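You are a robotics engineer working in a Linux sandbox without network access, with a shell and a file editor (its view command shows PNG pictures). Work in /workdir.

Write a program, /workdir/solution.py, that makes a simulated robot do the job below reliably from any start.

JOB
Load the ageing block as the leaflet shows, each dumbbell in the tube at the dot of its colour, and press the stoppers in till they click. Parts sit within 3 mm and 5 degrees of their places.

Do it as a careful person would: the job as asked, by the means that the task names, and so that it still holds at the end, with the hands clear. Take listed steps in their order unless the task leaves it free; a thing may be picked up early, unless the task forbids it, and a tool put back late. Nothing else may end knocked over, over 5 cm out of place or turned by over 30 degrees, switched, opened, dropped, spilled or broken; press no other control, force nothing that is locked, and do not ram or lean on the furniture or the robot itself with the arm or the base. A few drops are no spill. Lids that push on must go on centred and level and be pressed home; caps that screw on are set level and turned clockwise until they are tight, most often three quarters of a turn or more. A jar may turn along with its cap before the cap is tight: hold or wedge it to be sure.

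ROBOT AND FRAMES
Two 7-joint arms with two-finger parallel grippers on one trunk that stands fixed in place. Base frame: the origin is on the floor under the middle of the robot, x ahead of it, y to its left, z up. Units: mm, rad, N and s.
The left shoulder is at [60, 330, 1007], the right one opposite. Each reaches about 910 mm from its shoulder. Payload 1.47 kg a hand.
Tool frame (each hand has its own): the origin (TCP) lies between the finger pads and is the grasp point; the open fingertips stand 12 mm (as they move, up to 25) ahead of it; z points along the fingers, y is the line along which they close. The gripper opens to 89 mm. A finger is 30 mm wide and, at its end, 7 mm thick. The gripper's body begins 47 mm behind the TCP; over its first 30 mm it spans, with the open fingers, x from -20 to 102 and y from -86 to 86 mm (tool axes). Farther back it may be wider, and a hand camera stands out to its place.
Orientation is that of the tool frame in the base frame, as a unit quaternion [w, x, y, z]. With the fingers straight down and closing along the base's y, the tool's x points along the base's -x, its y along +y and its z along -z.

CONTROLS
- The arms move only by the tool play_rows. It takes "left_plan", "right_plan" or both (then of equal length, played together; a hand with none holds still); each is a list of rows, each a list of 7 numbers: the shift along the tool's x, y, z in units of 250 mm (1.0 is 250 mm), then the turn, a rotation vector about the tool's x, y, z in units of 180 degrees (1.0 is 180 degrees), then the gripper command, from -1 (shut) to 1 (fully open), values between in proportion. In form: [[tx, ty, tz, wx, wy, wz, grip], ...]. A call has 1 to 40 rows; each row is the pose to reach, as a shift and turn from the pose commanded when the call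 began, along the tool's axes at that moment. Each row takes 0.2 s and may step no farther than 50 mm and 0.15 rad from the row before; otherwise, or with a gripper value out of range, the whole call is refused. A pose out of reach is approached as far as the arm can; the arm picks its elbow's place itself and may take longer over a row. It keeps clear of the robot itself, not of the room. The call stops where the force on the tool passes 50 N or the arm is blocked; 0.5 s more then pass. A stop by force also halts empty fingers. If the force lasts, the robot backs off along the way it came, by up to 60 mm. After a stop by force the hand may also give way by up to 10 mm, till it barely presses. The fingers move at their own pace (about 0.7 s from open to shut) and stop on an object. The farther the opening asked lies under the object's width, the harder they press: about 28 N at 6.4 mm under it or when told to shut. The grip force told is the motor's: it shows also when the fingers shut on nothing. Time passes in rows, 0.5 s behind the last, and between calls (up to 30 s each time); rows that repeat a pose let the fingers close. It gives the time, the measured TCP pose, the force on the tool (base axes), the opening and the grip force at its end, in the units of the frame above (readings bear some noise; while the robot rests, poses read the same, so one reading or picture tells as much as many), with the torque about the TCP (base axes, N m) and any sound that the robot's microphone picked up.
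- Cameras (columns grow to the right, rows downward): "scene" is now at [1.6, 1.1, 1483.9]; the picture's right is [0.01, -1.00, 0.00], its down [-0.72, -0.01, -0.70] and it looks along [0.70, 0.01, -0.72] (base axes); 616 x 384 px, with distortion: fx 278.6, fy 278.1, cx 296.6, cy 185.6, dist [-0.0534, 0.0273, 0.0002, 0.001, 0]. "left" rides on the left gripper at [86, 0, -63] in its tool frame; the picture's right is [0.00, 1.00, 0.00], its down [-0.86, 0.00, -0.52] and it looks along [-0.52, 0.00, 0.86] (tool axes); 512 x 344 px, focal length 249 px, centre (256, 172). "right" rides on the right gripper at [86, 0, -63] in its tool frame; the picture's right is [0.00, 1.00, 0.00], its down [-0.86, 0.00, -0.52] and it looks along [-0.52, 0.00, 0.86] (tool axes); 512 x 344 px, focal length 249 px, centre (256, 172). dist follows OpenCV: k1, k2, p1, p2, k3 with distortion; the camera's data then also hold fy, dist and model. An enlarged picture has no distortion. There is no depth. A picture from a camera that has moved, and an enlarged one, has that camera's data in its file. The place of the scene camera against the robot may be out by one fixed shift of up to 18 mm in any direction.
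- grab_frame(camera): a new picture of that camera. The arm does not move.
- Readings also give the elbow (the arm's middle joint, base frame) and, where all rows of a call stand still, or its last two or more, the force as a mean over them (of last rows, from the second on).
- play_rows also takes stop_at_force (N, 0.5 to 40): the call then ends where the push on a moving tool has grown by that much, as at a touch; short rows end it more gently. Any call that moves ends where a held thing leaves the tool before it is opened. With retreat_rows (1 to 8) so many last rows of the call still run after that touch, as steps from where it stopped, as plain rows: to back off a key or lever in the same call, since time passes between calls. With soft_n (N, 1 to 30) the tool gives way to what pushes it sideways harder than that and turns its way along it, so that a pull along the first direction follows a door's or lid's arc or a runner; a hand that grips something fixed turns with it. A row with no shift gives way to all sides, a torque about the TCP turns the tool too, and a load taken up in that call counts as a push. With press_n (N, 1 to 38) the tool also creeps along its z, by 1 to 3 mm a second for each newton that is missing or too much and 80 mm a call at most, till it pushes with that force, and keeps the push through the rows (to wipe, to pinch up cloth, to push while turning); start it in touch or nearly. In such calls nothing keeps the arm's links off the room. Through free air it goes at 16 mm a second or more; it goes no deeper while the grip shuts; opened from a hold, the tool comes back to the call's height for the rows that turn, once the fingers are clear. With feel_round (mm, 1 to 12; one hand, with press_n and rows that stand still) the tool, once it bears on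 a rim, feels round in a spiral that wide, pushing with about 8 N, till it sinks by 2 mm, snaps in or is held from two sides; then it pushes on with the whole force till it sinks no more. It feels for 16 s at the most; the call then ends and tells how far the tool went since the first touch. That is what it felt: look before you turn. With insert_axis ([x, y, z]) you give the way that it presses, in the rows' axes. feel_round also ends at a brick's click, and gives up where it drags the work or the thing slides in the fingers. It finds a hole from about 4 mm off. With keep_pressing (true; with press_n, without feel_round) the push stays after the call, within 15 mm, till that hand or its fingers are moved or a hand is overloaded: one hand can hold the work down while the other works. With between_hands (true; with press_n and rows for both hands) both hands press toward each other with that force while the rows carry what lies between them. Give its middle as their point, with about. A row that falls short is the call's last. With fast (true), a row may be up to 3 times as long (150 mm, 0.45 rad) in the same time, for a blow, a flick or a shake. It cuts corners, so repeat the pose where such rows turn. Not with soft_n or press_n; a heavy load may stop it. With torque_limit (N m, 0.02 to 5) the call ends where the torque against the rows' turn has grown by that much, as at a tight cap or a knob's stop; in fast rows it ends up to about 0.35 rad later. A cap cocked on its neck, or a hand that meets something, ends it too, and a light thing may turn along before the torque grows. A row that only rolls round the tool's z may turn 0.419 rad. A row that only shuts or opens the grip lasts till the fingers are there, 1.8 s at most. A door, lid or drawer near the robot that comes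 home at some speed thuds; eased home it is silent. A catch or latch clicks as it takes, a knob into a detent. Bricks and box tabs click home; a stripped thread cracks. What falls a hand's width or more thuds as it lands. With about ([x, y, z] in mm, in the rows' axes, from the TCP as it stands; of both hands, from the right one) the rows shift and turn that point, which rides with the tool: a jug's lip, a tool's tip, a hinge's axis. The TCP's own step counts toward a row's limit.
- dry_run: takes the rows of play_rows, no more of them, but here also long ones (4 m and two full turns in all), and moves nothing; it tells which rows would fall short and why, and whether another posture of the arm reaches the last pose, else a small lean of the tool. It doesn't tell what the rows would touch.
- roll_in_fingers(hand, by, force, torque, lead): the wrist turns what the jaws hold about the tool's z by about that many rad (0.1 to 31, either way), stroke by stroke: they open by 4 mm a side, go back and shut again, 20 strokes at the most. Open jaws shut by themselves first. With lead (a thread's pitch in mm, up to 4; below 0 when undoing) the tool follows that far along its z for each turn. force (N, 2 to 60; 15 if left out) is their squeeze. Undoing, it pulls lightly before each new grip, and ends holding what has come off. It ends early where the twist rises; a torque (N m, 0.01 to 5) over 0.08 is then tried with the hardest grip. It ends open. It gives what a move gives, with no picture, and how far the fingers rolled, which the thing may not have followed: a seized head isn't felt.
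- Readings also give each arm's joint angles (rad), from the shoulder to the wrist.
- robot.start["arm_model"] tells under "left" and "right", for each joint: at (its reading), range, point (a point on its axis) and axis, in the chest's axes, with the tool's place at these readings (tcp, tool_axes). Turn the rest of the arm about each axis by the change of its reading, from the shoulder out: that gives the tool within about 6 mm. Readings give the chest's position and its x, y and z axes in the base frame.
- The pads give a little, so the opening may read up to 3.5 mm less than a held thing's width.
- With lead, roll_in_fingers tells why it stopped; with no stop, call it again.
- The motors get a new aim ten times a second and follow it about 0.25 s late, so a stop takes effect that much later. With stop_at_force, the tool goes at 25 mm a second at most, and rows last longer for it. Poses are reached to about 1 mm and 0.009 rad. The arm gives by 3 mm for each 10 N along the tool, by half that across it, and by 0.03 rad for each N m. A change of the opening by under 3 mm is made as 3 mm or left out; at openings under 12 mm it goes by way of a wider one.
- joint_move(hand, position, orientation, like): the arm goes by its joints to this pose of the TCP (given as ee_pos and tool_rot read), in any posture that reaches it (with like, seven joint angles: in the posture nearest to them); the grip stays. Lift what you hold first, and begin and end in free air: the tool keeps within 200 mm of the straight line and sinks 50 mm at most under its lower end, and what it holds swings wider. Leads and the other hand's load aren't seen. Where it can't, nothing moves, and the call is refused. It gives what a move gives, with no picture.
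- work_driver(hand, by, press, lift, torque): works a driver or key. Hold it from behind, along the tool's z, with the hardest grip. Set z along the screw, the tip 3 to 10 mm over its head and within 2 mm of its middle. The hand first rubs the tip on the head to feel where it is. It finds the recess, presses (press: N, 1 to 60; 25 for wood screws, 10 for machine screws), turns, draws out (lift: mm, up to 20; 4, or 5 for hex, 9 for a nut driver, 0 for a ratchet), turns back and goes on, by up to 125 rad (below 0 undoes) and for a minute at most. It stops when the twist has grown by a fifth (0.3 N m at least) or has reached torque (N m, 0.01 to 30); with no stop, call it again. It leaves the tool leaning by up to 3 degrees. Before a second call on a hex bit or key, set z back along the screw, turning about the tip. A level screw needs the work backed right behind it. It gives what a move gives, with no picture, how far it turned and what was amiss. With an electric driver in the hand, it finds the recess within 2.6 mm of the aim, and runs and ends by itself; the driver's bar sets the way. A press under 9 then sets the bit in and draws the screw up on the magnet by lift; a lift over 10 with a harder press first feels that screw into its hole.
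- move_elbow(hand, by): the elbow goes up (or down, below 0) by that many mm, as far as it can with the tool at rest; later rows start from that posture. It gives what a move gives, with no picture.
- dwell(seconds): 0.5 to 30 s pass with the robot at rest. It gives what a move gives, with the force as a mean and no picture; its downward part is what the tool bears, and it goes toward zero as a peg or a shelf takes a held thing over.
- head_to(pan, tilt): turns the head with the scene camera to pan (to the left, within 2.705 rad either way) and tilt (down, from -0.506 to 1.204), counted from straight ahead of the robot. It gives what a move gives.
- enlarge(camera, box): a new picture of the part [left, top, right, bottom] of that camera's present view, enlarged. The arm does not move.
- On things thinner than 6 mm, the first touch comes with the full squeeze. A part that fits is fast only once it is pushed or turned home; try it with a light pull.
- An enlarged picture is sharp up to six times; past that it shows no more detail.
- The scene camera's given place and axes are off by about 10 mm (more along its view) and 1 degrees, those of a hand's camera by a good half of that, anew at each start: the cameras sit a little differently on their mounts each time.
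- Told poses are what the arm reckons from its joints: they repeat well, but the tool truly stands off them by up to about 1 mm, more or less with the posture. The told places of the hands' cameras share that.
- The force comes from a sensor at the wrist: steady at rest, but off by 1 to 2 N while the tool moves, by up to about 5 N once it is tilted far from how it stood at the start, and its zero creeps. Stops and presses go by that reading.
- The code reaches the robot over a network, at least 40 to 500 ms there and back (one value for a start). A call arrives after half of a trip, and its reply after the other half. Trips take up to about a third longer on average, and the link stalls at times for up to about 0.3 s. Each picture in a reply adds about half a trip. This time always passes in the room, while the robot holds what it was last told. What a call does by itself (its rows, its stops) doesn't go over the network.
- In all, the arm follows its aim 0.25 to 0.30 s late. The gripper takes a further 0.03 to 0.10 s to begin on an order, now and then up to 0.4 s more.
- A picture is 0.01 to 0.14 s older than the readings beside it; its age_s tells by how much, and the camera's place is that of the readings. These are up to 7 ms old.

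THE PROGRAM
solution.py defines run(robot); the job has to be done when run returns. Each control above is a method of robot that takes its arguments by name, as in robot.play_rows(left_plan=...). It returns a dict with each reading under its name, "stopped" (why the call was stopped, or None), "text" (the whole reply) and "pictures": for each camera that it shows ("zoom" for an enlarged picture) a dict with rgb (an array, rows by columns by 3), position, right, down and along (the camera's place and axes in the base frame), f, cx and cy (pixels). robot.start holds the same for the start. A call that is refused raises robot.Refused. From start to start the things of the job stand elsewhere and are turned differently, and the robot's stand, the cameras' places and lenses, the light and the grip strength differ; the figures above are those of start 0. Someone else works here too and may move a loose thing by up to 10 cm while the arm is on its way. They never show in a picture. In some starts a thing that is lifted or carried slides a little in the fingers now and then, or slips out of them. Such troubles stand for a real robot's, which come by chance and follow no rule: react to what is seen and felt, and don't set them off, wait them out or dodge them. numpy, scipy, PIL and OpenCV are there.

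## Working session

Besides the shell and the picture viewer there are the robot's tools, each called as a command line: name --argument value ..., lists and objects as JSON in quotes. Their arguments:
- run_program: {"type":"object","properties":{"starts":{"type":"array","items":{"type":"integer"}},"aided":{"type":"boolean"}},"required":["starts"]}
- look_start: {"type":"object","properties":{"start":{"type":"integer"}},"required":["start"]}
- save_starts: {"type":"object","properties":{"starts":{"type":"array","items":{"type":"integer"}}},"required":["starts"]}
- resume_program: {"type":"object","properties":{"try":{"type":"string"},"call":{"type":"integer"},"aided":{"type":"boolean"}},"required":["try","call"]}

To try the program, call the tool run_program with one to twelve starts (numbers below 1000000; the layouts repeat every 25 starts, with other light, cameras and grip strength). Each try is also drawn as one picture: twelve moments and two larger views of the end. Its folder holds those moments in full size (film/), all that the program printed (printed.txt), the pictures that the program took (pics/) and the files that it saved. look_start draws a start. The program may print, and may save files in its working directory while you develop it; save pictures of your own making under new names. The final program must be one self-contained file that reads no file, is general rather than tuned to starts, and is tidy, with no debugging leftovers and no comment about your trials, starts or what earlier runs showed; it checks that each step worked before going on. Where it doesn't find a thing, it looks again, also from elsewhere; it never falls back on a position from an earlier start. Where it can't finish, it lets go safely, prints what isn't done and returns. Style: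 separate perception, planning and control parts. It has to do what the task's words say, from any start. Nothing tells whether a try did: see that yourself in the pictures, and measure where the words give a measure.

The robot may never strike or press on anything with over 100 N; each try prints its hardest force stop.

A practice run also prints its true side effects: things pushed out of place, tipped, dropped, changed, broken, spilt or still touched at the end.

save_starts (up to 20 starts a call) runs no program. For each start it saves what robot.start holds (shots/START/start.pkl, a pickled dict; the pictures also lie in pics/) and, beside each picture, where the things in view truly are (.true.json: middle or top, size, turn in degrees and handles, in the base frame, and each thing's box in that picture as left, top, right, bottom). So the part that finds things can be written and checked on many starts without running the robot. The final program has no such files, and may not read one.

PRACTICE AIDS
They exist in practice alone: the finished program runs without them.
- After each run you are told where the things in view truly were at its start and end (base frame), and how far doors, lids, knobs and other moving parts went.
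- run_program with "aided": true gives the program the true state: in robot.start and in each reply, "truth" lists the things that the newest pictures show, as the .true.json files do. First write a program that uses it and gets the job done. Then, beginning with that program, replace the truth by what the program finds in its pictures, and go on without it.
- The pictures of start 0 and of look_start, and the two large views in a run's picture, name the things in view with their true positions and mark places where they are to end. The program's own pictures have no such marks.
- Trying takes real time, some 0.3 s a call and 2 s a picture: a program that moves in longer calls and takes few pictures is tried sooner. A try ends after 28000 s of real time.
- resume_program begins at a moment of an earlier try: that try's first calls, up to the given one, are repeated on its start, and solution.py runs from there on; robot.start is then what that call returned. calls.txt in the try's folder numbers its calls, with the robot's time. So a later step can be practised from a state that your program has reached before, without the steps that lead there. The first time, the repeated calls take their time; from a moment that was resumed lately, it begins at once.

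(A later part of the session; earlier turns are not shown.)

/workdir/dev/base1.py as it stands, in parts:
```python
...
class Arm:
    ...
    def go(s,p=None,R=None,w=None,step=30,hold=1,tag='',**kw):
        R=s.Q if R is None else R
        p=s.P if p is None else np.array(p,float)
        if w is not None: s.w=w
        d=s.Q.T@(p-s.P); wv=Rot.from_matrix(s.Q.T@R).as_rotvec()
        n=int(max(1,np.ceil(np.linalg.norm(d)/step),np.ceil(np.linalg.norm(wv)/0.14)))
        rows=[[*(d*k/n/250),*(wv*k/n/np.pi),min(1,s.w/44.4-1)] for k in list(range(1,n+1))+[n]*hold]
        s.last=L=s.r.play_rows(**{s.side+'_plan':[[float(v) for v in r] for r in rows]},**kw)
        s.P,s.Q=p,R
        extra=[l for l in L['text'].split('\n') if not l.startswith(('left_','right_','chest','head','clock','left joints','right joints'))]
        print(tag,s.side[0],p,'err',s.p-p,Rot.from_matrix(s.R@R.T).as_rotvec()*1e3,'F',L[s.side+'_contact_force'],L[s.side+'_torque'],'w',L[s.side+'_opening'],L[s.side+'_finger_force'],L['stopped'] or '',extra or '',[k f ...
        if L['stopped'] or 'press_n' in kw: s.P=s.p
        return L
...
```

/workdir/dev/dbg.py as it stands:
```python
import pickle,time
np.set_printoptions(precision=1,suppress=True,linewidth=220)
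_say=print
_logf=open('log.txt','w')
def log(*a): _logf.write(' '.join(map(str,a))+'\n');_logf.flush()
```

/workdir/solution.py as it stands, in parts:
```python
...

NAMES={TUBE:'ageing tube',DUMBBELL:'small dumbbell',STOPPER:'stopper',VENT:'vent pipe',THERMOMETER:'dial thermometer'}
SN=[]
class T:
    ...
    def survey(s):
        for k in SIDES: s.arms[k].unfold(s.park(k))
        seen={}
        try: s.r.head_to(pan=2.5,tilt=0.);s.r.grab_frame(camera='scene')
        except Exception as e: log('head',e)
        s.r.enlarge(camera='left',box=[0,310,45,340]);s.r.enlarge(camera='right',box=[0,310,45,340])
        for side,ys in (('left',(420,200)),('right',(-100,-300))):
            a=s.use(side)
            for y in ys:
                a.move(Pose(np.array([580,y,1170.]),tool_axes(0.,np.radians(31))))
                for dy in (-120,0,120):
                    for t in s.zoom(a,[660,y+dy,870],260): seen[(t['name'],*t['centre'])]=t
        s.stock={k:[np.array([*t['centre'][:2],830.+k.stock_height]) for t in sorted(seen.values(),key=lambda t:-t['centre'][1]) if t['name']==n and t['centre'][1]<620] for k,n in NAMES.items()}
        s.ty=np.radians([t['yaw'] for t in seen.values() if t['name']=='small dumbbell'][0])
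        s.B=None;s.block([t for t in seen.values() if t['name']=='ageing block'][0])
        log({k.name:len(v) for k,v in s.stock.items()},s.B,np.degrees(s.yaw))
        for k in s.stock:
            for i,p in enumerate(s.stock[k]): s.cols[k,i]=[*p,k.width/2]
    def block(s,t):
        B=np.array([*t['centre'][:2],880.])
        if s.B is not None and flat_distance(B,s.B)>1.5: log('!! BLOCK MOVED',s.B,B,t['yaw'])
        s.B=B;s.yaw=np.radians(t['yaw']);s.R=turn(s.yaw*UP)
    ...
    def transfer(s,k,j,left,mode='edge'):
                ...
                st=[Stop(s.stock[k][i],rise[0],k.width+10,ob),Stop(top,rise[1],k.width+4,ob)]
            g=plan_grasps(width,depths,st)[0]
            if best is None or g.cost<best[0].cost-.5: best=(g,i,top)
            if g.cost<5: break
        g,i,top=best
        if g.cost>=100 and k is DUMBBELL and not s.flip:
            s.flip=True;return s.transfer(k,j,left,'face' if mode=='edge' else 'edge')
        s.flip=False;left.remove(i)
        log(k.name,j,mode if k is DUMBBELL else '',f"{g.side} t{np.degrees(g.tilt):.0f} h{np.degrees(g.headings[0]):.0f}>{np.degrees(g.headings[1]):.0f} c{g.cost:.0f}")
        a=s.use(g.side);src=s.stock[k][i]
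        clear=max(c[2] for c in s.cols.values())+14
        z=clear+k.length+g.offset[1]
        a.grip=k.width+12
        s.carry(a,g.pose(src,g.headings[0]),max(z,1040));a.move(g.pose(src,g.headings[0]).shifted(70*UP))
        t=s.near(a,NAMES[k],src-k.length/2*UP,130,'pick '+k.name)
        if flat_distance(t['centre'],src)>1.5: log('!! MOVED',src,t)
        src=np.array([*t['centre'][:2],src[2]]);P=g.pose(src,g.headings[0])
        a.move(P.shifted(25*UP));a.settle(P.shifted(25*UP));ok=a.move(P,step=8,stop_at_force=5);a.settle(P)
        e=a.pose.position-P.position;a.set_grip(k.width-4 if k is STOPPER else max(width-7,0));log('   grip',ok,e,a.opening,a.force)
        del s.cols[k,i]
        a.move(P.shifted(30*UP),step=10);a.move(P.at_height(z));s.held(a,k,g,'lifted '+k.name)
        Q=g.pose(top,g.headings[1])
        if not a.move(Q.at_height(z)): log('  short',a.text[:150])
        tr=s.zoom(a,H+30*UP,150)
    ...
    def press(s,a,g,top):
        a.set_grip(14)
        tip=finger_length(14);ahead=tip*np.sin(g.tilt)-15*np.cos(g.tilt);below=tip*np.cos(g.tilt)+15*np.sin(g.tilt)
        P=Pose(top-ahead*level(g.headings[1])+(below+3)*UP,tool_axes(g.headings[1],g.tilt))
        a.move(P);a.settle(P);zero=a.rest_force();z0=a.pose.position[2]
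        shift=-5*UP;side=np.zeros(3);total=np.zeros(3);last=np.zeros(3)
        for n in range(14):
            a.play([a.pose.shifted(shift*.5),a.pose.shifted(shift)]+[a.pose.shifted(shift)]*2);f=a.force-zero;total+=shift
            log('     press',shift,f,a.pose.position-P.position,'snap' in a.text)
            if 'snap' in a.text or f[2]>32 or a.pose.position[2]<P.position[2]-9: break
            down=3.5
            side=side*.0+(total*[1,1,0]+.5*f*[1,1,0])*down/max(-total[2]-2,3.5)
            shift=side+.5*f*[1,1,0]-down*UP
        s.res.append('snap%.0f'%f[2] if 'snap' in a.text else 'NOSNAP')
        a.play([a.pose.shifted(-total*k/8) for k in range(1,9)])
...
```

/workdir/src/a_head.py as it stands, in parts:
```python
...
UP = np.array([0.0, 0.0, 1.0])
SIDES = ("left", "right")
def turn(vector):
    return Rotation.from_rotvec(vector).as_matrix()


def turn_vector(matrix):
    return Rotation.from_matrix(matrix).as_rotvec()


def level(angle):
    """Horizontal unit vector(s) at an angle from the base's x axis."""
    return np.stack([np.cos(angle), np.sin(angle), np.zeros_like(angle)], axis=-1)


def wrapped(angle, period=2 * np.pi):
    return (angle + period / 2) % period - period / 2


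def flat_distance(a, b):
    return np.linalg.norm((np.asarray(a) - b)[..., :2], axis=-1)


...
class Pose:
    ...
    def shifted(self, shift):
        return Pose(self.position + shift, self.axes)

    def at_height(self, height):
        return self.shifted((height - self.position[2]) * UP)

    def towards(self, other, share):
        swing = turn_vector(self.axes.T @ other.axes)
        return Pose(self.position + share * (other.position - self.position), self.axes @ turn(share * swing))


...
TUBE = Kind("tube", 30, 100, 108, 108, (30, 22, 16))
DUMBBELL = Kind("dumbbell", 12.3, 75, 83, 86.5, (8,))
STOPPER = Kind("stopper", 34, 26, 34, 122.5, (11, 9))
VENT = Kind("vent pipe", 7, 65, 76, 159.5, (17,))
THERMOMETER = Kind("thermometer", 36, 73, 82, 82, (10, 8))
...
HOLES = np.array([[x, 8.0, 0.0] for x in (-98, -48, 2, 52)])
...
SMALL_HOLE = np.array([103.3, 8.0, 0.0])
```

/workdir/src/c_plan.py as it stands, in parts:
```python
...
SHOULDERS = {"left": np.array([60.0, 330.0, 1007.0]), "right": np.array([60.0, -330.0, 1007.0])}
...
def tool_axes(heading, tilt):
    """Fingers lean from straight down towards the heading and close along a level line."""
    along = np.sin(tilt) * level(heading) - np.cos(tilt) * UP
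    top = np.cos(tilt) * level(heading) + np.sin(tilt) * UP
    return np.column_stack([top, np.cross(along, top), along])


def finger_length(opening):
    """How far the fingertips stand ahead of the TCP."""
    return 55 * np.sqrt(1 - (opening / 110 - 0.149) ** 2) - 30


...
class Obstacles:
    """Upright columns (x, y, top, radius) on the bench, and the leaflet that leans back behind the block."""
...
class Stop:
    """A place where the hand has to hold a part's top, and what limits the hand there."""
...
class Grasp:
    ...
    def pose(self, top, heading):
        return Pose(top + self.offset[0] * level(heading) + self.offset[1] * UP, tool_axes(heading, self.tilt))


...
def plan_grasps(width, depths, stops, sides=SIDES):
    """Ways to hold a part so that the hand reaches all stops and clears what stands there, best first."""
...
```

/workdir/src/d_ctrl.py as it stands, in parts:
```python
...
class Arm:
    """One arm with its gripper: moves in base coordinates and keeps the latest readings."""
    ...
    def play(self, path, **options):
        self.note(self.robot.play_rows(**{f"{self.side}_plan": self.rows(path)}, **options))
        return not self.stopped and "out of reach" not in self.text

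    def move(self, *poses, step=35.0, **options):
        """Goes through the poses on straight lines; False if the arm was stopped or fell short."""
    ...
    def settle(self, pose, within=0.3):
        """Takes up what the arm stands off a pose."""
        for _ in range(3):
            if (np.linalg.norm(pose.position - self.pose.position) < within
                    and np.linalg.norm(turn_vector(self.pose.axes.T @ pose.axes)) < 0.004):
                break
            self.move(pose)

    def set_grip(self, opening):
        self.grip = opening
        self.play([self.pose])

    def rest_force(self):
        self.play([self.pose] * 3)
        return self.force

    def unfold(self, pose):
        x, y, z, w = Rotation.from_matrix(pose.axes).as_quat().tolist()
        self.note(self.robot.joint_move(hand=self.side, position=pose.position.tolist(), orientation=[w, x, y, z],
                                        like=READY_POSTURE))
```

```bash
cd /workdir; cat > dev/tjob.py <<'E'

NAMES={TUBE:'ageing tube',DUMBBELL:'small dumbbell',STOPPER:'stopper',VENT:'vent pipe',THERMOMETER:'dial thermometer'}
class DA(Arm):
    hook=None
    def note(s,reply):
        Arm.note(s,reply);DA.truth=reply['truth'];DA.clock=reply['clock'];s.ff=reply[s.side+'_finger_force']
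        if s.hook: s.hook()
class T:
    def __init__(s,robot):
        s.r=robot;s.arms={k:DA(robot,k) for k in SIDES};s.active=None;s.cols={}
    def near(s,name,X):
        t=[t for t in DA.truth if t['name']==name]
        return min(t,key=lambda t:np.linalg.norm(np.array(t['centre'])-X)) if t else None
    def park(s,side): return Pose(np.array([430,380 if side=='left' else -380,1170.]),tool_axes(0.,np.radians(31)))
    def use(s,side):
        if s.active not in (None,side):
            a=s.arms[s.active];a.move(a.pose.towards(s.park(s.active),.15).at_height(max(1070,a.pose.position[2])),s.park(s.active))
        s.active=side;return s.arms[side]
    def survey(s):
        for k in SIDES: s.arms[k].unfold(s.park(k))
        for side,y in (('right',-140),('left',260)):
            a=s.use(side);a.move(Pose(np.array([600,y,1200.]),tool_axes(0.,np.radians(31))));DA.truth=s.r.grab_frame(camera=side)['truth']
        s.update(True);s.cols={(k,i):[*p,k.width/2] for k in s.stock for i,p in enumerate(s.stock[k])}
        log({k.name:len(v) for k,v in s.stock.items()},s.B,np.degrees(s.yaw))
    def update(s,first=False):
        t=s.near('ageing block',0);B=np.array([*t['centre'][:2],880.])
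        if not first and flat_distance(B,s.B)>1.5: log(DA.clock,'!! BLOCK MOVED',s.B,B,t['yaw']);s.res.append('BLOCKMOVED')
        s.B=B;s.yaw=np.radians(t['yaw']);s.R=turn(s.yaw*UP)
        if first: s.stock={k:[np.array([*t['centre'][:2],830.+k.stock_height]) for t in sorted(DA.truth,key=lambda t:-t['centre'][1]) if t['name']==n and t['centre'][1]<620] for k,n in NAMES.items()}
    def ob(s,skip):
        far=s.B[0]+125*abs(np.cos(s.yaw))+40*abs(np.sin(s.yaw))
        fixed=[[*(s.B+s.R@[x,0,0]),42] for x in range(-90,91,30)]+[[*p[:2],868,22] for p in s.stock[VENT]+s.stock[THERMOMETER]+s.stock[TUBE]]
        return Obstacles(np.array([c for key,c in s.cols.items() if key not in skip]+fixed),830.,np.array([max(far+12,745),s.B[1]]))
    def held(s,a,k,g):
        top=a.pose.position-g.offset[0]*level(np.arctan2(a.pose.axes[0,1],-a.pose.axes[1,1]))-g.offset[1]*UP
        c=top-k.length/2*UP;t=s.near(NAMES[k],c)
        return np.array(t['centre'])-c,t['tilt']
    def watch(s,a,k,g):
        st=[np.zeros(3),0];t0=DA.clock;z0=a.pose.position[2]
        def hook():
            d,tilt=s.held(a,k,g)
            if np.linalg.norm(d-st[0])>3 or abs(tilt-st[1])>2 or (a.stopped and 'push' not in a.stopped):
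                log('   !! SLIP dt %.1f dz %.0f'%(DA.clock-t0,a.pose.position[2]-z0),d,tilt,'w',a.opening,a.ff,a.force,a.stopped,[l for l in a.text.split('\n') if 'heard' in l]);st[:]=d,tilt
                s.res.append('SLIP%s%.0f/%d'%(k.name[0],d[2],tilt))
        a.hook=hook
    def transfer(s,k,j,left,mode='edge'):
        s.update();H=s.B+s.R@(HOLES[j] if k is not THERMOMETER else SMALL_HOLE)
        best=None;width=k.width if mode=='edge' else 3.;depths=k.grip_depths
        if k is DUMBBELL: depths=(s.depth,)
        for i in left:
            ob=s.ob([(k,i)]+[(kk,j+10) for kk in NAMES if k is not THERMOMETER])
            top=np.array([*H[:2],830+k.placed_height])
            if k is DUMBBELL:
                top[2]=938+s.gap+depths[0];o=np.pi/2 if mode=='edge' else 0;ty=np.radians(s.near(NAMES[k],s.stock[k][i])['yaw'])
                st=[Stop(s.stock[k][i],115,26,ob,wrapped(ty+o+np.array([0,np.pi]))),Stop(top,80,22,ob,wrapped(s.yaw+o+np.array([0,np.pi])))]
            else:
                rise={TUBE:(115,115),STOPPER:(120,40),VENT:(150,80),THERMOMETER:(60,60)}[k]
                st=[Stop(s.stock[k][i],rise[0],k.width+10,ob),Stop(top,rise[1],k.width+4,ob)]
            g=plan_grasps(width,depths,st)[0]
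            if best is None or g.cost<best[0].cost-.5: best=(g,i,top)
            if g.cost<5: break
        g,i,top=best
        if g.cost>=100 and k is DUMBBELL and not s.flip:
            s.flip=True;return s.transfer(k,j,left,'face' if mode=='edge' else 'edge')
        s.flip=False;left.remove(i)
        log(DA.clock,k.name,j,mode if k is DUMBBELL else '',f"{g.side} t{np.degrees(g.tilt):.0f} h{np.degrees(g.headings[0]):.0f}>{np.degrees(g.headings[1]):.0f} c{g.cost:.0f}")
        a=s.use(g.side);src=s.stock[k][i]
        z=max(c[2] for c in s.cols.values())+20+k.length+g.offset[1]
        a.grip=k.width+12;P=g.pose(src,g.headings[0]);zz=max(z,1040)
        a.move(a.pose.at_height(zz),P.at_height(zz))
        for attempt in range(4):
            t=s.near(NAMES[k],src-k.length/2*UP)
            if np.linalg.norm(t['centre']-(src-k.length/2*UP))>2.5 or t['tilt']>3: log('!! MOVED',src,t['centre'],t['tilt'],t['yaw']);s.res.append('MOVED'+k.name[0])
            assert t['tilt']<8
            src=np.array([*t['centre'][:2],src[2]]);P=g.pose(src,g.headings[0]);a.grip=k.width+12
            a.move(P.shifted(25*UP));a.settle(P.shifted(25*UP))
            t=s.near(NAMES[k],src-k.length/2*UP)
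            if flat_distance(t['centre'],src)>2: continue
            ok=a.move(P,step=8,stop_at_force=5);a.settle(P)
            a.set_grip(k.width-4 if k is STOPPER else max(width-7,0));log('   grip',a.opening,a.ff)
            s.watch(a,k,g)
            for h in (12,25,40,60,90): a.move(P.shifted(h*UP),step=12)
            a.move(P.at_height(z));d,tilt=s.held(a,k,g)
            if np.linalg.norm(d)<4 and tilt<3: break
            if np.linalg.norm(d)>40: a.hook=None;continue
            log('   put back');a.move(P.shifted(-d),step=8,stop_at_force=5);a.hook=None;a.set_grip(k.width+12)
        del s.cols[k,i]
        Q=g.pose(top,g.headings[1]);A0=a.pose
        for f in (.33,.66,1): a.move(A0.towards(Q.at_height(z),f))
        s.update();H=s.B+s.R@(HOLES[j] if k is not THERMOMETER else SMALL_HOLE)
        if k in (DUMBBELL,STOPPER,VENT):
            t=s.near(NAMES[STOPPER if k is VENT else TUBE],H+(55 if k is VENT else 8)*UP);assert flat_distance(t['centre'],H)<5
            H=np.array(t['centre'],float)
        top=np.array([*H[:2],top[2]]);Q=g.pose(top,g.headings[1])
        d,tilt=s.held(a,k,g);assert np.linalg.norm(d)<30
        mouth={TUBE:880,DUMBBELL:938,STOPPER:938,VENT:952.5,THERMOMETER:880}[k]
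        A=Q.at_height(mouth+k.length+g.offset[1]+6-d[2])
        a.move(A);a.settle(A);d,tilt=s.held(a,k,g);assert np.linalg.norm(d)<30
        if k is DUMBBELL: d[2]=0
        Q=Q.shifted(-d);a.move(A.shifted(-d*[1,1,0]))
        ok=a.move(Q.shifted(1.0*UP if k is STOPPER else 0),step=8,stop_at_force=4)
        if not ok and k is not DUMBBELL and a.pose.position[2]>Q.position[2]+3: log('   touch',a.pose.position-Q.position);ok=a.move(Q,step=8,stop_at_force=9)
        if k is DUMBBELL: a.settle(Q);a.rest_force();log('   in',s.held(a,k,g),turn_vector(a.pose.axes.T@Q.axes)*1e3)
        assert abs(a.pose.position[2]-Q.position[2])<6
        a.hook=None;a.set_grip(width+(9 if k is DUMBBELL else 5))
        a.move(a.pose.shifted(25*UP),step=10)
        if k is STOPPER: s.press(a,g,top)
        a.move(a.pose.shifted(20*UP))
        c=np.array([*H[:2],830+k.placed_height-k.length/2]);t=s.near(NAMES[k],c)
        log('   placed',np.array(t['centre'])-c,t['tilt'],t['yaw'])
        if k is DUMBBELL: s.res.append(f"{mode}{np.degrees(g.tilt):.0f}:{t['tilt']}")
        else: s.cols[k,j+10]=[*top,k.width/2]
        if k in (STOPPER,VENT):
            t=s.near(NAMES[DUMBBELL],np.array([*H[:2],879]));s.res.append(f"{k.name[0]}{j}:{t['tilt']}")
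    def press(s,a,g,top):
        a.set_grip(14)
        tip=finger_length(14);ahead=tip*np.sin(g.tilt)-15*np.cos(g.tilt);below=tip*np.cos(g.tilt)+15*np.sin(g.tilt)
        P=Pose(top-ahead*level(g.headings[1])+(below+3)*UP,tool_axes(g.headings[1],g.tilt))
        a.move(P);a.settle(P);zero=a.rest_force();z0=a.pose.position[2]
        shift=-6*UP;side=np.zeros(3);total=np.zeros(3);F=[]
        for n in range(14):
            a.play([a.pose.shifted(shift*.5),a.pose.shifted(shift)]+[a.pose.shifted(shift)]*2);f=a.force-zero;total+=shift;F.append(f)
            if 'snap' in a.text or f[2]>32 or a.pose.position[2]<P.position[2]-9: break
            down=4.5
            side=(total*[1,1,0]+.5*f*[1,1,0])*down/max(-total[2]-2,3.5)
            shift=side+.5*f*[1,1,0]-down*UP
        log('   press',*F,a.pose.position-P.position)
        s.res.append('snap%.0f'%f[2] if 'snap' in a.text else 'NOSNAP')
        a.play([a.pose.shifted(-total*k/8) for k in range(1,9)])
    def run(s):
        s.res=[];s.flip=False
        s.survey();s.depth,s.gap=8,2;done=[]
        for k in KINDS:
            n=len(s.stock[k]);left=list(range(n))
            sh=SHOULDERS['left' if k in(TUBE,DUMBBELL) else 'right']
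            order=sorted(range(4),key=lambda i:-flat_distance(s.B+s.R@HOLES[i],sh))[:n] if k is not VENT else done[:n]
            if k is STOPPER: done=order
            for j in order:
                s.transfer(k,j,left if k is not DUMBBELL else [[2,0,3,1][j]],('edge','face')[j%2] if k is DUMBBELL else 'edge')
KINDS=list(NAMES)[:4]
def run(robot):
    t=T(robot)
    try: t.run()
    except Exception as e:
        import traceback;log(traceback.format_exc());_say('EXC',repr(e)[:60])
    _say(*getattr(t,'res',[]))
E
cat src/a_head.py dev/dbg.py src/c_plan.py src/d_ctrl.py dev/tjob.py > solution.py
```

```text
(no output)
```

run_program --starts '[5,0,1,3,4,6,7,8]' --aided true

```text
start 5: the program ran to its end; ended at 372 s after 314 calls; force stops 0; side effects: none; picture: runs/014_start5/film.png
truly, at the start (base frame, mm): ageing block middle [677.0, 44.0, 855.0], turned -85.0 degrees; ageing tube middle [647.0, 435.0, 888.0], turned -85.0 degrees; small dumbbell middle [578.0, 321.0, 875.0], turned -85.0 degrees; ageing tube middle [651.0, 382.0, 888.0], turned -85.0 degrees; ageing tube middle [656.0, 328.0, 888.0], turned -85.0 degrees; small dumbbell middle [583.0, 267.0, 875.0], turned -85.0 degrees; ageing tube middle [661.0, 274.0, 888.0], turned -85.0 degrees; vent pipe middle [734.0, -266.0, 873.0], turned -65.0 degrees; dial thermometer middle [753.0, -307.0, 875.0], turned -65.0 degrees; stopper middle [613.0, -187.0, 851.0], turned -65.0 degrees; stopper middle [636.0, -236.0, 851.0], turned -65.0 degrees; stopper middle [659.0, -285.0, 851.0], turned -65.0 degrees; stopper middle [682.0, -334.0, 851.0], turned -65.0 degrees; guide bar middle [604.0, 735.0, 851.0], turned -90.0 degrees; spacer disc middle [664.0, 680.0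, 847.0], turned -90.0 degrees; spacer disc middle [664.0, 735.0, 847.0], turned -90.0 degrees
truly, at the end (base frame, mm): ageing block middle [677.0, 44.0, 855.0], turned -85.0 degrees; ageing tube middle [690.0, -7.0, 888.0], turned -155.0 degrees; small dumbbell middle [676.0, 144.0, 879.0], turned -84.0 degrees; vent pipe middle [679.0, -146.0, 873.0], turned -65.0 degrees; ageing tube middle [685.0, 42.0, 888.0], turned -145.0 degrees; small dumbbell middle [686.0, 93.0, 879.0], turned 95.0 degrees; vent pipe middle [697.0, -186.0, 873.0], turned -65.0 degrees; ageing tube middle [681.0, 93.0, 888.0], turned -140.0 degrees; small dumbbell middle [686.0, 42.0, 879.0], turned -86.0 degrees; vent pipe middle [716.0, -226.0, 873.0], turned -65.0 degrees; ageing tube middle [676.0, 143.0, 888.0], turned -135.0 degrees; small dumbbell middle [690.0, -7.0, 879.0], turned -85.0 degrees; vent pipe middle [734.0, -266.0, 873.0], turned -65.0 degrees; stopper middle [613.0, -187.0, 851.0], turned -65.0 degrees; stopper middle [636.0, -236.0, 851.0], turned -65.0 degrees; stopper middle [659.0, -285.0, 851.0], turned -65.0 degrees
EXC AssertionError()
face40:0 edge31:0 face31:7 edge31:0 SLIPs-82/0 SLIPs-79/0 SLIPs-59/0 SLIPs-40/0 SLIPs-43/0 SLIPs-35/0 SLIPs-45/0

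start 0: the program ran to its end; ended at 504 s after 393 calls; force stops 0; side effects: none; picture: runs/014_start0/film.png
truly, at the start (base frame, mm): ageing block middle [656.0, 165.0, 855.0], turned -18.0 degrees; ageing tube middle [717.0, 454.0, 888.0], turned -95.0 degrees; small dumbbell middle [629.0, 354.0, 875.0], turned -95.0 degrees; vent pipe middle [657.0, -41.0, 873.0], turned -78.0 degrees; ageing tube middle [713.0, 401.0, 888.0], turned -95.0 degrees; small dumbbell middle [639.0, 461.0, 875.0], turned -95.0 degrees; vent pipe middle [667.0, -84.0, 873.0], turned -78.0 degrees; ageing tube middle [708.0, 347.0, 888.0], turned -95.0 degrees; small dumbbell middle [625.0, 300.0, 875.0], turned -95.0 degrees; vent pipe middle [676.0, -127.0, 873.0], turned -78.0 degrees; ageing tube middle [703.0, 293.0, 888.0], turned -95.0 degrees; small dumbbell middle [634.0, 407.0, 875.0], turned -95.0 degrees; vent pipe middle [685.0, -170.0, 873.0], turned -78.0 degrees; dial thermometer middle [695.0, -214.0, 875.0], turned -78.0 degrees; stopper middle [585.0, -66.0, 851.0], turned -78.0 degrees; stopper middle [596.0, -119.0, 851.0], turned -78.0 degrees
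truly, at the end (base frame, mm): ageing block middle [656.0, 165.0, 855.0], turned -18.0 degrees; ageing tube middle [708.0, 157.0, 888.0], turned -160.0 degrees; small dumbbell middle [567.0, 203.0, 879.0], turned -19.0 degrees; vent pipe middle [708.0, 156.0, 956.0], turned -62.0 degrees; ageing tube middle [661.0, 172.0, 888.0], turned -111.0 degrees; small dumbbell middle [613.0, 188.0, 879.0], turned 162.0 degrees; vent pipe middle [660.0, 173.0, 956.0], turned -59.0 degrees; ageing tube middle [613.0, 188.0, 888.0], turned -105.0 degrees; small dumbbell middle [661.0, 173.0, 879.0], turned -17.0 degrees; vent pipe middle [676.0, -127.0, 873.0], turned -78.0 degrees; ageing tube middle [566.0, 203.0, 888.0], turned -105.0 degrees; small dumbbell middle [710.0, 161.0, 879.0], turned 161.0 degrees; vent pipe middle [685.0, -170.0, 873.0], turned -78.0 degrees; dial thermometer middle [695.0, -214.0, 875.0], turned -78.0 degrees; stopper middle [708.0, 157.0, 939.0], turned -48.0 degrees; stopper middle [661.0, 172.0, 939.0], turned -54.0 degrees
face31:8 edge31:0 face31:0 edge31:0 snap20 s3:8 snap22 s2:0 v3:8 v2:0

start 1: the program ran to its end; ended at 499 s after 411 calls; force stops 0; side effects: ta vent1 is still touched; picture: runs/014_start1/film.png
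truly, at the start (base frame, mm): ageing block middle [658.0, 159.0, 855.0], turned 161.0 degrees; ageing tube middle [651.0, 483.0, 888.0], turned -90.0 degrees; small dumbbell middle [571.0, 375.0, 875.0], turned -90.0 degrees; vent pipe middle [680.0, -67.0, 873.0], turned -70.0 degrees; ageing tube middle [650.0, 429.0, 888.0], turned -90.0 degrees; small dumbbell middle [572.0, 483.0, 875.0], turned -90.0 degrees; vent pipe middle [695.0, -108.0, 873.0], turned -70.0 degrees; ageing tube middle [650.0, 375.0, 888.0], turned -90.0 degrees; small dumbbell middle [571.0, 321.0, 875.0], turned -90.0 degrees; vent pipe middle [710.0, -149.0, 873.0], turned -70.0 degrees; ageing tube middle [650.0, 321.0, 888.0], turned -90.0 degrees; small dumbbell middle [571.0, 429.0, 875.0], turned -90.0 degrees; vent pipe middle [725.0, -191.0, 873.0], turned -70.0 degrees; dial thermometer middle [740.0, -233.0, 875.0], turned -70.0 degrees; stopper middle [612.0, -101.0, 851.0], turned -70.0 degrees; stopper middle [630.0, -152.0, 851.0], turned -70.0 degrees
truly, at the end (base frame, mm): ageing block middle [658.0, 159.0, 855.0], turned 161.0 degrees; ageing tube middle [748.0, 119.0, 888.0], turned -105.0 degrees; small dumbbell middle [749.0, 118.0, 879.0], turned 161.0 degrees; vent pipe middle [748.0, 119.0, 956.0], turned -54.0 degrees; ageing tube middle [701.0, 135.0, 888.0], turned -105.0 degrees; small dumbbell middle [703.0, 139.0, 879.0], turned 161.0 degrees; vent pipe middle [702.0, 128.0, 985.0], turned -56.0 degrees; ageing tube middle [653.0, 153.0, 888.0], turned -106.0 degrees; small dumbbell middle [655.0, 154.0, 879.0], turned -16.0 degrees; vent pipe middle [709.0, -149.0, 873.0], turned -70.0 degrees; ageing tube middle [606.0, 169.0, 888.0], turned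 -106.0 degrees; small dumbbell middle [605.0, 169.0, 879.0], turned 161.0 degrees; vent pipe middle [724.0, -191.0, 873.0], turned -70.0 degrees; dial thermometer middle [740.0, -233.0, 875.0], turned -70.0 degrees; stopper middle [748.0, 119.0, 939.0], turned -45.0 degrees; stopper middle [702.0, 136.0, 939.0], turned -50.0 degrees
EXC AssertionError()
SLIPt-10/1 face31:0 face31:7 edge31:0 face31:0 snap20 s0:0 snap23 s1:7 v0:0 SLIPv-0/0 SLIPv-1/0

start 3: the program ran to its end; ended at 658 s after 442 calls; force stops 0; side effects: none; picture: runs/014_start3/film.png
truly, at the start (base frame, mm): ageing block middle [661.0, 46.0, 855.0], turned 158.0 degrees; ageing tube middle [697.0, 413.0, 888.0], turned -95.0 degrees; small dumbbell middle [608.0, 312.0, 875.0], turned -95.0 degrees; vent pipe middle [736.0, -94.0, 873.0], turned -87.0 degrees; ageing tube middle [692.0, 359.0, 888.0], turned -95.0 degrees; small dumbbell middle [618.0, 420.0, 875.0], turned -95.0 degrees; vent pipe middle [738.0, -138.0, 873.0], turned -87.0 degrees; ageing tube middle [687.0, 305.0, 888.0], turned -95.0 degrees; small dumbbell middle [603.0, 259.0, 875.0], turned -95.0 degrees; vent pipe middle [740.0, -182.0, 873.0], turned -87.0 degrees; ageing tube middle [682.0, 251.0, 888.0], turned -95.0 degrees; small dumbbell middle [613.0, 366.0, 875.0], turned -95.0 degrees; vent pipe middle [743.0, -226.0, 873.0], turned -87.0 degrees; dial thermometer middle [745.0, -271.0, 875.0], turned -87.0 degrees; stopper middle [660.0, -107.0, 851.0], turned -87.0 degrees; stopper middle [663.0, -161.0, 851.0], turned -87.0 degrees
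truly, at the end (base frame, mm): ageing block middle [661.0, 46.0, 855.0], turned 158.0 degrees; ageing tube middle [749.0, 2.0, 888.0], turned -121.0 degrees; small dumbbell middle [751.0, 6.0, 879.0], turned 158.0 degrees; vent pipe middle [732.0, -81.0, 902.0], turned -84.0 degrees; ageing tube middle [703.0, 21.0, 888.0], turned -116.0 degrees; small dumbbell middle [704.0, 20.0, 879.0], turned 158.0 degrees; vent pipe middle [738.0, -138.0, 873.0], turned -89.0 degrees; ageing tube middle [656.0, 40.0, 888.0], turned -115.0 degrees; small dumbbell middle [658.0, 45.0, 879.0], turned -22.0 degrees; vent pipe middle [740.0, -182.0, 873.0], turned -87.0 degrees; ageing tube middle [610.0, 58.0, 888.0], turned -116.0 degrees; small dumbbell middle [612.0, 63.0, 879.0], turned 158.0 degrees; vent pipe middle [743.0, -226.0, 873.0], turned -87.0 degrees; dial thermometer middle [745.0, -271.0, 875.0], turned -87.0 degrees; stopper middle [749.0, 2.0, 939.0], turned -71.0 degrees; stopper middle [703.0, 21.0, 939.0], turned -71.0 degrees
EXC AssertionError()
SLIPt-0/0 face31:7 face31:0 edge68:6 face31:7 snap21 s0:7 SLIPs-0/0 snap23 s1:0 v0:7 SLIPv-21/0 SLIPv-24/0 SLIPv-15/0 SLIPv-17/0 SLIPv-12/0 SLIPv-15/0 SLIPv-17/0 SLIPv-12/0 SLIPv-15/0 SLIPv-18/0

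start 4: the program ran to its end; ended at 543 s after 396 calls; force stops 0; side effects: none; picture: runs/014_start4/film.png
truly, at the start (base frame, mm): ageing block middle [664.0, -54.0, 855.0], turned -58.0 degrees; ageing tube middle [744.0, 328.0, 888.0], turned -108.0 degrees; small dumbbell middle [635.0, 251.0, 875.0], turned -108.0 degrees; vent pipe middle [645.0, -255.0, 873.0], turned -75.0 degrees; ageing tube middle [727.0, 277.0, 888.0], turned -108.0 degrees; small dumbbell middle [669.0, 353.0, 875.0], turned -108.0 degrees; vent pipe middle [657.0, -298.0, 873.0], turned -75.0 degrees; ageing tube middle [710.0, 226.0, 888.0], turned -108.0 degrees; small dumbbell middle [618.0, 199.0, 875.0], turned -108.0 degrees; vent pipe middle [668.0, -340.0, 873.0], turned -75.0 degrees; ageing tube middle [692.0, 175.0, 888.0], turned -108.0 degrees; small dumbbell middle [652.0, 302.0, 875.0], turned -108.0 degrees; vent pipe middle [679.0, -383.0, 873.0], turned -75.0 degrees; dial thermometer middle [690.0, -426.0, 875.0], turned -75.0 degrees; stopper middle [574.0, -283.0, 851.0], turned -75.0 degrees; stopper middle [588.0, -335.0, 851.0], turned -75.0 degrees
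truly, at the end (base frame, mm): ageing block middle [664.0, -54.0, 855.0], turned -58.0 degrees; ageing tube middle [698.0, -94.0, 888.0], turned -129.0 degrees; small dumbbell middle [620.0, 34.0, 879.0], turned -59.0 degrees; vent pipe middle [698.0, -94.0, 956.0], turned -58.0 degrees; ageing tube middle [671.0, -52.0, 888.0], turned -124.0 degrees; small dumbbell middle [641.0, -11.0, 879.0], turned 122.0 degrees; vent pipe middle [671.0, -53.0, 956.0], turned -54.0 degrees; ageing tube middle [644.0, -9.0, 888.0], turned -128.0 degrees; vent pipe middle [667.0, -340.0, 873.0], turned -75.0 degrees; ageing tube middle [619.0, 34.0, 888.0], turned -129.0 degrees; vent pipe middle [678.0, -382.0, 873.0], turned -75.0 degrees; dial thermometer middle [690.0, -426.0, 875.0], turned -75.0 degrees; stopper middle [698.0, -94.0, 939.0], turned -60.0 degrees; stopper middle [671.0, -52.0, 939.0], turned -55.0 degrees; stopper middle [601.0, -387.0, 851.0], turned -75.0 degrees; stopper middle [615.0, -440.0, 851.0], turned -75.0 degrees
SLIPt1/0 face40:6 edge48:0 face31:8 edge31:0 snap20 s3:6 snap25 s2:0 v3:6 v2:0

start 6: the program ran to its end; ended at 515 s after 394 calls; force stops 0; side effects: none; picture: runs/014_start6/film.png
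truly, at the start (base frame, mm): ageing block middle [650.0, 25.0, 855.0], turned -160.0 degrees; ageing tube middle [679.0, 422.0, 888.0], turned -86.0 degrees; small dumbbell middle [607.0, 308.0, 875.0], turned -86.0 degrees; vent pipe middle [717.0, -154.0, 873.0], turned -110.0 degrees; ageing tube middle [682.0, 368.0, 888.0], turned -86.0 degrees; small dumbbell middle [600.0, 416.0, 875.0], turned -86.0 degrees; vent pipe middle [702.0, -195.0, 873.0], turned -110.0 degrees; ageing tube middle [686.0, 314.0, 888.0], turned -86.0 degrees; small dumbbell middle [611.0, 255.0, 875.0], turned -86.0 degrees; vent pipe middle [687.0, -237.0, 873.0], turned -110.0 degrees; ageing tube middle [690.0, 260.0, 888.0], turned -86.0 degrees; small dumbbell middle [604.0, 362.0, 875.0], turned -86.0 degrees; vent pipe middle [672.0, -278.0, 873.0], turned -110.0 degrees; dial thermometer middle [657.0, -320.0, 875.0], turned -110.0 degrees; stopper middle [643.0, -136.0, 851.0], turned -110.0 degrees; stopper middle [624.0, -187.0, 851.0], turned -110.0 degrees
truly, at the end (base frame, mm): ageing block middle [650.0, 25.0, 855.0], turned -160.0 degrees; ageing tube middle [745.0, 51.0, 888.0], turned -111.0 degrees; small dumbbell middle [745.0, 53.0, 879.0], turned -159.0 degrees; vent pipe middle [745.0, 51.0, 956.0], turned -98.0 degrees; ageing tube middle [698.0, 33.0, 888.0], turned -101.0 degrees; small dumbbell middle [697.0, 38.0, 879.0], turned -159.0 degrees; vent pipe middle [698.0, 33.0, 956.0], turned -72.0 degrees; ageing tube middle [650.0, 17.0, 888.0], turned -96.0 degrees; small dumbbell middle [648.0, 21.0, 879.0], turned -159.0 degrees; vent pipe middle [687.0, -237.0, 873.0], turned -110.0 degrees; ageing tube middle [604.0, 0.0, 888.0], turned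 -91.0 degrees; small dumbbell middle [604.0, 0.0, 879.0], turned 20.0 degrees; vent pipe middle [672.0, -278.0, 873.0], turned -110.0 degrees; dial thermometer middle [657.0, -320.0, 875.0], turned -110.0 degrees; stopper middle [745.0, 51.0, 939.0], turned -100.0 degrees; stopper middle [698.0, 33.0, 939.0], turned -95.0 degrees
edge40:0 face31:6 edge31:7 face31:0 snap23 s0:0 snap22 s1:6 v0:0 v1:6

start 7: the program ran to its end; ended at 327 s after 234 calls; force stops 0; side effects: ta blue is still touched; picture: runs/014_start7/film.png
truly, at the start (base frame, mm): ageing block middle [627.0, 96.0, 855.0], turned -105.0 degrees; ageing tube middle [721.0, 502.0, 888.0], turned -78.0 degrees; vent pipe middle [667.0, -123.0, 873.0], turned -97.0 degrees; ageing tube middle [732.0, 449.0, 888.0], turned -78.0 degrees; small dumbbell middle [643.0, 486.0, 875.0], turned -78.0 degrees; vent pipe middle [662.0, -166.0, 873.0], turned -97.0 degrees; ageing tube middle [742.0, 396.0, 888.0], turned -78.0 degrees; vent pipe middle [657.0, -210.0, 873.0], turned -97.0 degrees; ageing tube middle [753.0, 343.0, 888.0], turned -78.0 degrees; small dumbbell middle [654.0, 433.0, 875.0], turned -78.0 degrees; vent pipe middle [652.0, -254.0, 873.0], turned -97.0 degrees; dial thermometer middle [647.0, -298.0, 875.0], turned -97.0 degrees; stopper middle [590.0, -123.0, 851.0], turned -97.0 degrees; stopper middle [584.0, -176.0, 851.0], turned -97.0 degrees; stopper middle [578.0, -230.0, 851.0], turned -97.0 degrees; stopper middle [572.0, -284.0, 851.0], turned -97.0 degrees
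truly, at the end (base frame, mm): ageing block middle [627.0, 96.0, 855.0], turned -105.0 degrees; ageing tube middle [622.0, 44.0, 888.0], turned -124.0 degrees; small dumbbell middle [665.0, 380.0, 875.0], turned -78.0 degrees; vent pipe middle [667.0, -123.0, 873.0], turned -97.0 degrees; ageing tube middle [634.0, 92.0, 888.0], turned -156.0 degrees; small dumbbell middle [636.0, 417.0, 989.0], turned -48.0 degrees; vent pipe middle [662.0, -166.0, 873.0], turned -97.0 degrees; ageing tube middle [648.0, 140.0, 888.0], turned -64.0 degrees; small dumbbell middle [636.0, 93.0, 879.0], turned -104.0 degrees; vent pipe middle [657.0, -210.0, 873.0], turned -97.0 degrees; ageing tube middle [661.0, 188.0, 888.0], turned -54.0 degrees; small dumbbell middle [622.0, 43.0, 879.0], turned -105.0 degrees; vent pipe middle [652.0, -254.0, 873.0], turned -97.0 degrees; dial thermometer middle [647.0, -298.0, 875.0], turned -97.0 degrees; stopper middle [590.0, -123.0, 851.0], turned -97.0 degrees; stopper middle [584.0, -176.0, 851.0], turned -97.0 degrees
EXC AssertionError()
SLIPt-12/0 face31:0 edge31:0

start 8: the program ran to its end; ended at 683 s after 445 calls; force stops 0; side effects: none; picture: runs/014_start8/film.png
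truly, at the start (base frame, mm): ageing block middle [668.0, 140.0, 855.0], turned 126.0 degrees; ageing tube middle [665.0, 537.0, 888.0], turned -78.0 degrees; small dumbbell middle [611.0, 414.0, 875.0], turned -78.0 degrees; vent pipe middle [727.0, -63.0, 873.0], turned -111.0 degrees; ageing tube middle [677.0, 484.0, 888.0], turned -78.0 degrees; small dumbbell middle [588.0, 520.0, 875.0], turned -78.0 degrees; vent pipe middle [711.0, -105.0, 873.0], turned -111.0 degrees; ageing tube middle [688.0, 431.0, 888.0], turned -78.0 degrees; small dumbbell middle [623.0, 362.0, 875.0], turned -78.0 degrees; vent pipe middle [695.0, -146.0, 873.0], turned -111.0 degrees; ageing tube middle [700.0, 379.0, 888.0], turned -78.0 degrees; small dumbbell middle [600.0, 467.0, 875.0], turned -78.0 degrees; vent pipe middle [679.0, -187.0, 873.0], turned -111.0 degrees; dial thermometer middle [663.0, -229.0, 875.0], turned -111.0 degrees; stopper middle [653.0, -44.0, 851.0], turned -111.0 degrees; stopper middle [633.0, -95.0, 851.0], turned -111.0 degrees
truly, at the end (base frame, mm): ageing block middle [668.0, 140.0, 855.0], turned 126.0 degrees; ageing tube middle [718.0, 56.0, 888.0], turned -126.0 degrees; small dumbbell middle [718.0, 56.0, 879.0], turned -54.0 degrees; vent pipe middle [718.0, 56.0, 956.0], turned -102.0 degrees; ageing tube middle [689.0, 97.0, 888.0], turned -127.0 degrees; small dumbbell middle [689.0, 96.0, 879.0], turned 126.0 degrees; vent pipe middle [631.0, 178.0, 956.0], turned -90.0 degrees; ageing tube middle [660.0, 138.0, 888.0], turned -122.0 degrees; small dumbbell middle [661.0, 138.0, 879.0], turned -54.0 degrees; vent pipe middle [695.0, -146.0, 873.0], turned -111.0 degrees; ageing tube middle [631.0, 178.0, 888.0], turned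 -103.0 degrees; small dumbbell middle [630.0, 179.0, 879.0], turned 126.0 degrees; vent pipe middle [679.0, -186.0, 873.0], turned -111.0 degrees; dial thermometer middle [663.0, -228.0, 875.0], turned -111.0 degrees; stopper middle [718.0, 56.0, 939.0], turned -106.0 degrees; stopper middle [631.0, 178.0, 939.0], turned -91.0 degrees
SLIPt-9/0 SLIPt-13/1 SLIPt-17/1 SLIPt-3/1 SLIPt-22/1 edge40:0 SLIPd-12/1 SLIPd-18/0 SLIPd-41/0 SLIPd-60/0 SLIPd-90/0 SLIPd-120/0 face31:0 edge31:0 face31:0 snap22 s0:0 snap21 s3:0 v0:0 SLIPv-3/0 v3:0
```

```bash
cd /workdir; for s in 8 1 7 3 5 4; do echo == $s; grep -B2 -A1 -E "SLIP|MOVED|touch" runs/014_start$s/log.txt | grep -v -e '^--' -e placed | cut -c1-210 | head -42; done
```

```text
== 8
17.2 tube 0  left t31 h15>-25 c0
   grip 29.9 27.3
   !! SLIP dt 2.6 dz 25 [ 0.3  0.3 -9.1] 0 w 29.9 0.3 [0.1 0.1 0. ] None []
   !! SLIP dt 3.9 dz 40 [  0.6  -0.  -12.9] 1 w 29.6 26.7 [ 0.1  0.  -0.5] None []
   put back
   !! SLIP dt 12.9 dz 17 [ -0.2  -0.3 -17. ] 1 w 29.1 26.7 [-0.4 -0.2  4.1] None []
   grip 29.1 27.4
   !! SLIP dt 24.1 dz 3 [-1.3  0.1 -2.7] 1 w 29.1 27.4 [-0.8  0.   0. ] None []
172.8 tube 3  left t40 h5>-25 c0
   grip 29.6 27.7
   !! SLIP dt 4.1 dz 40 [ -0.1  -0.3 -22.3] 1 w 29.1 6.5 [-0.1  0.3 -0.5] None []
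   put back
285.4 dumbbell 1 face left t31 h102>-54 c2
   grip 3.1 24.9
   !! SLIP dt 1.3 dz 13 [  0.4   0.3 -12. ] 1 w 3.6 0.2 [ 0.3  0.9 -0.4] None []
   !! SLIP dt 2.3 dz 18 [  0.2   0.4 -18. ] 0 w 0.0 22.6 [ 0.2  1.  -0.4] stopped in row 1 (left hand): the held thing left the tool; the commanded pose is now the measured one []
   !! SLIP dt 3.5 dz 40 [ -0.2   0.2 -40.8] 0 w 0.0 22.7 [ 0.4  0.5 -0.5] None []
   !! SLIP dt 4.9 dz 60 [  0.3  -0.2 -60.5] 0 w 0.0 23.0 [ 0.   0.7 -0.3] None []
   !! SLIP dt 6.3 dz 90 [ -0.   -0.1 -90.4] 0 w 0.0 22.4 [ 0.3  0.7 -0.1] None []
   !! SLIP dt 7.4 dz 119 [   1.     0.4 -119.8] 0 w 0.0 22.4 [0.4 0.6 0. ] None []
   grip 3.1 24.7
633.9 vent pipe 3  left t40 h-35>-15 c0
   grip 6.8 27.7
   !! SLIP dt 15.4 dz 117 [ 0.7 -0.6 -2.9] 0 w 6.8 27.5 [0.2 0.4 0.2] None []
== 1
17.1 tube 0  left t31 h0>-15 c0
   grip 30.0 26.9
   !! SLIP dt 0.8 dz 11 [-0.3 -0.6 -9.8] 1 w 30.0 8.8 [ 0.2  0.  -0.5] None []
   put back
460.2 vent pipe 1  right t40 h20>35 c0
   grip 6.7 27.6
   !! SLIP dt 18.4 dz 111 [ 0.   0.7 -0.3] 0 w 6.7 27.7 [-0.6 -0.5  2. ] stopped in row 6 (right hand): the force on the tool changed by as much as was asked; the commanded pose now lies on the row's line, as f
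   touch [ 0.1 -7.3 27.7]
   !! SLIP dt 19.7 dz 112 [ 0.6  0.8 -0.6] 0 w 6.7 27.6 [-0.4 -0.6  2.5] stopped in row 3 (right hand): the force on the tool changed by as much as was asked; the commanded pose now lies on the row's line, as f
Traceback (most recent call last):
== 7
15.9 tube 3  left t31 h15>-25 c0
   grip 30.0 26.8
   !! SLIP dt 1.2 dz 12 [  0.3  -0.4 -11.7] 0 w 29.5 24.8 [ 0.5 -0.7 -0.4] None []
   put back
== 3
110.3 tube 2  left t31 h-5>-25 c0
   grip 30.0 18.9
   !! SLIP dt 22.2 dz 39 [ 0.3  0.2 -0.2] 0 w 30.0 19.3 [-0.1  0.1 -0.2] stopped in row 3 (left hand): the force on the tool changed by as much as was asked; the commanded pose now lies on the row's line, as fa
   touch [-0.2 -0.2 39.4]
463.3 stopper 1  left t31 h-40>-25 c0
   grip 32.0 4.9
   !! SLIP dt 20.3 dz 90 [ 0.2 -0.5 -0.1] 0 w 32.8 7.8 [-0.7  0.3  0.7] stopped in row 3 (left hand): the force on the tool changed by as much as was asked; the commanded pose now lies on the row's line, as far
   press [-0.6 -0.1  4.2] [-0.  -0.1  7.6] [-0.5  0.4 11.2] [-0.7  0.6 15.3] [-0.4  0.6 19. ] [-0.1  0.4 22.7] [ 0.3  0.3 -3.7]
567.3 vent pipe 1  right t31 h15>30 c0
   grip 0.0 23.0
   !! SLIP dt 1.1 dz -1 [  9.2 -10.  -20.8] 0 w 0.0 22.7 [-1.4 -0.5 -0.5] None []
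   !! SLIP dt 7.0 dz 2 [ 11.1  -7.3 -24.2] 0 w 0.0 23.1 [-1.3 -0.8 -0.7] None []
   put back
   grip 0.0 22.9
   !! SLIP dt 1.1 dz 0 [ 11.9  -2.5 -14.6] 0 w 0.0 23.0 [-1.3 -0.7 -0.5] None []
   !! SLIP dt 5.9 dz 2 [ 13.   -1.1 -17.1] 0 w 0.0 22.9 [-1.1 -0.9 -0.6] None []
   put back
   grip 0.0 22.7
   !! SLIP dt 1.2 dz -0 [ 12.3   0.6 -12.1] 0 w 0.0 22.4 [-1.5 -0.8  3.2] None []
   !! SLIP dt 5.8 dz 2 [ 13.3   2.  -14.6] 0 w 0.0 22.5 [-1.4 -0.6 -0.7] None []
   put back
   !! SLIP dt 8.6 dz 5 [ 15.5   2.7 -16.8] 0 w 0.0 22.7 [-1.3 -0.3 -0.7] None []
   grip 0.0 23.0
   !! SLIP dt 1.1 dz 0 [ 14.4   2.9 -11.6] 0 w 0.0 22.2 [-1.4 -0.5 -0.9] None []
   !! SLIP dt 5.5 dz 3 [ 15.2   3.5 -14.8] 0 w 0.0 22.7 [-1.3 -0.9 -0.7] None []
   put back
   !! SLIP dt 7.8 dz 6 [ 16.1   4.  -17.8] 0 w 0.0 22.6 [-1.6 -0.9 -0.8] None []
Traceback (most recent call last):
== 5
311.5 stopper 0  left t31 h-45>-15 c0
   grip 30.4 0.1
   !! SLIP dt 0.9 dz -4 [ -8.7 -31.5 -82. ] 0 w 30.4 0.1 [-0.4  0.1 -0.4] None []
   !! SLIP dt 2.5 dz -7 [ -8.2 -30.4 -78.9] 0 w 30.4 0.0 [-0.3  0.1 -0.2] None []
   grip 30.4 0.0
   !! SLIP dt 0.9 dz -1 [ -7.2 -25.7 -58.9] 0 w 30.4 0.0 [-0.3  0.1 -0.4] None []
   grip 30.4 0.1
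   !! SLIP dt 0.8 dz 0 [ -5.7 -21.7 -40.2] 0 w 30.4 0.1 [-0.4  0.2  0. ] None []
   !! SLIP dt 4.9 dz 3 [ -5.8 -21.6 -43.5] 0 w 30.4 0.1 [-0.4  0.1 -0.4] None []
   grip 30.4 0.2
   !! SLIP dt 0.8 dz -1 [ -6.8 -21.5 -35. ] 0 w 30.4 0.0 [-0.2 -0.1 -0.2] None []
   !! SLIP dt 4.9 dz 10 [ -5.6 -20.6 -45.5] 0 w 30.4 0.1 [-0.1  0.2 -0.3] None []
Traceback (most recent call last):
== 4
56.6 tube 2  left t31 h-20>-35 c0
   grip 29.9 27.7
   !! SLIP dt 18.7 dz 39 [-0.   0.9  0.7] 0 w 29.9 27.5 [-1.   0.2 -0.9] stopped in row 3 (left hand): the force on the tool changed by as much as was asked; the commanded pose now lies on the row's line, as fa
   touch [-0.1  0.4 39.1]
```

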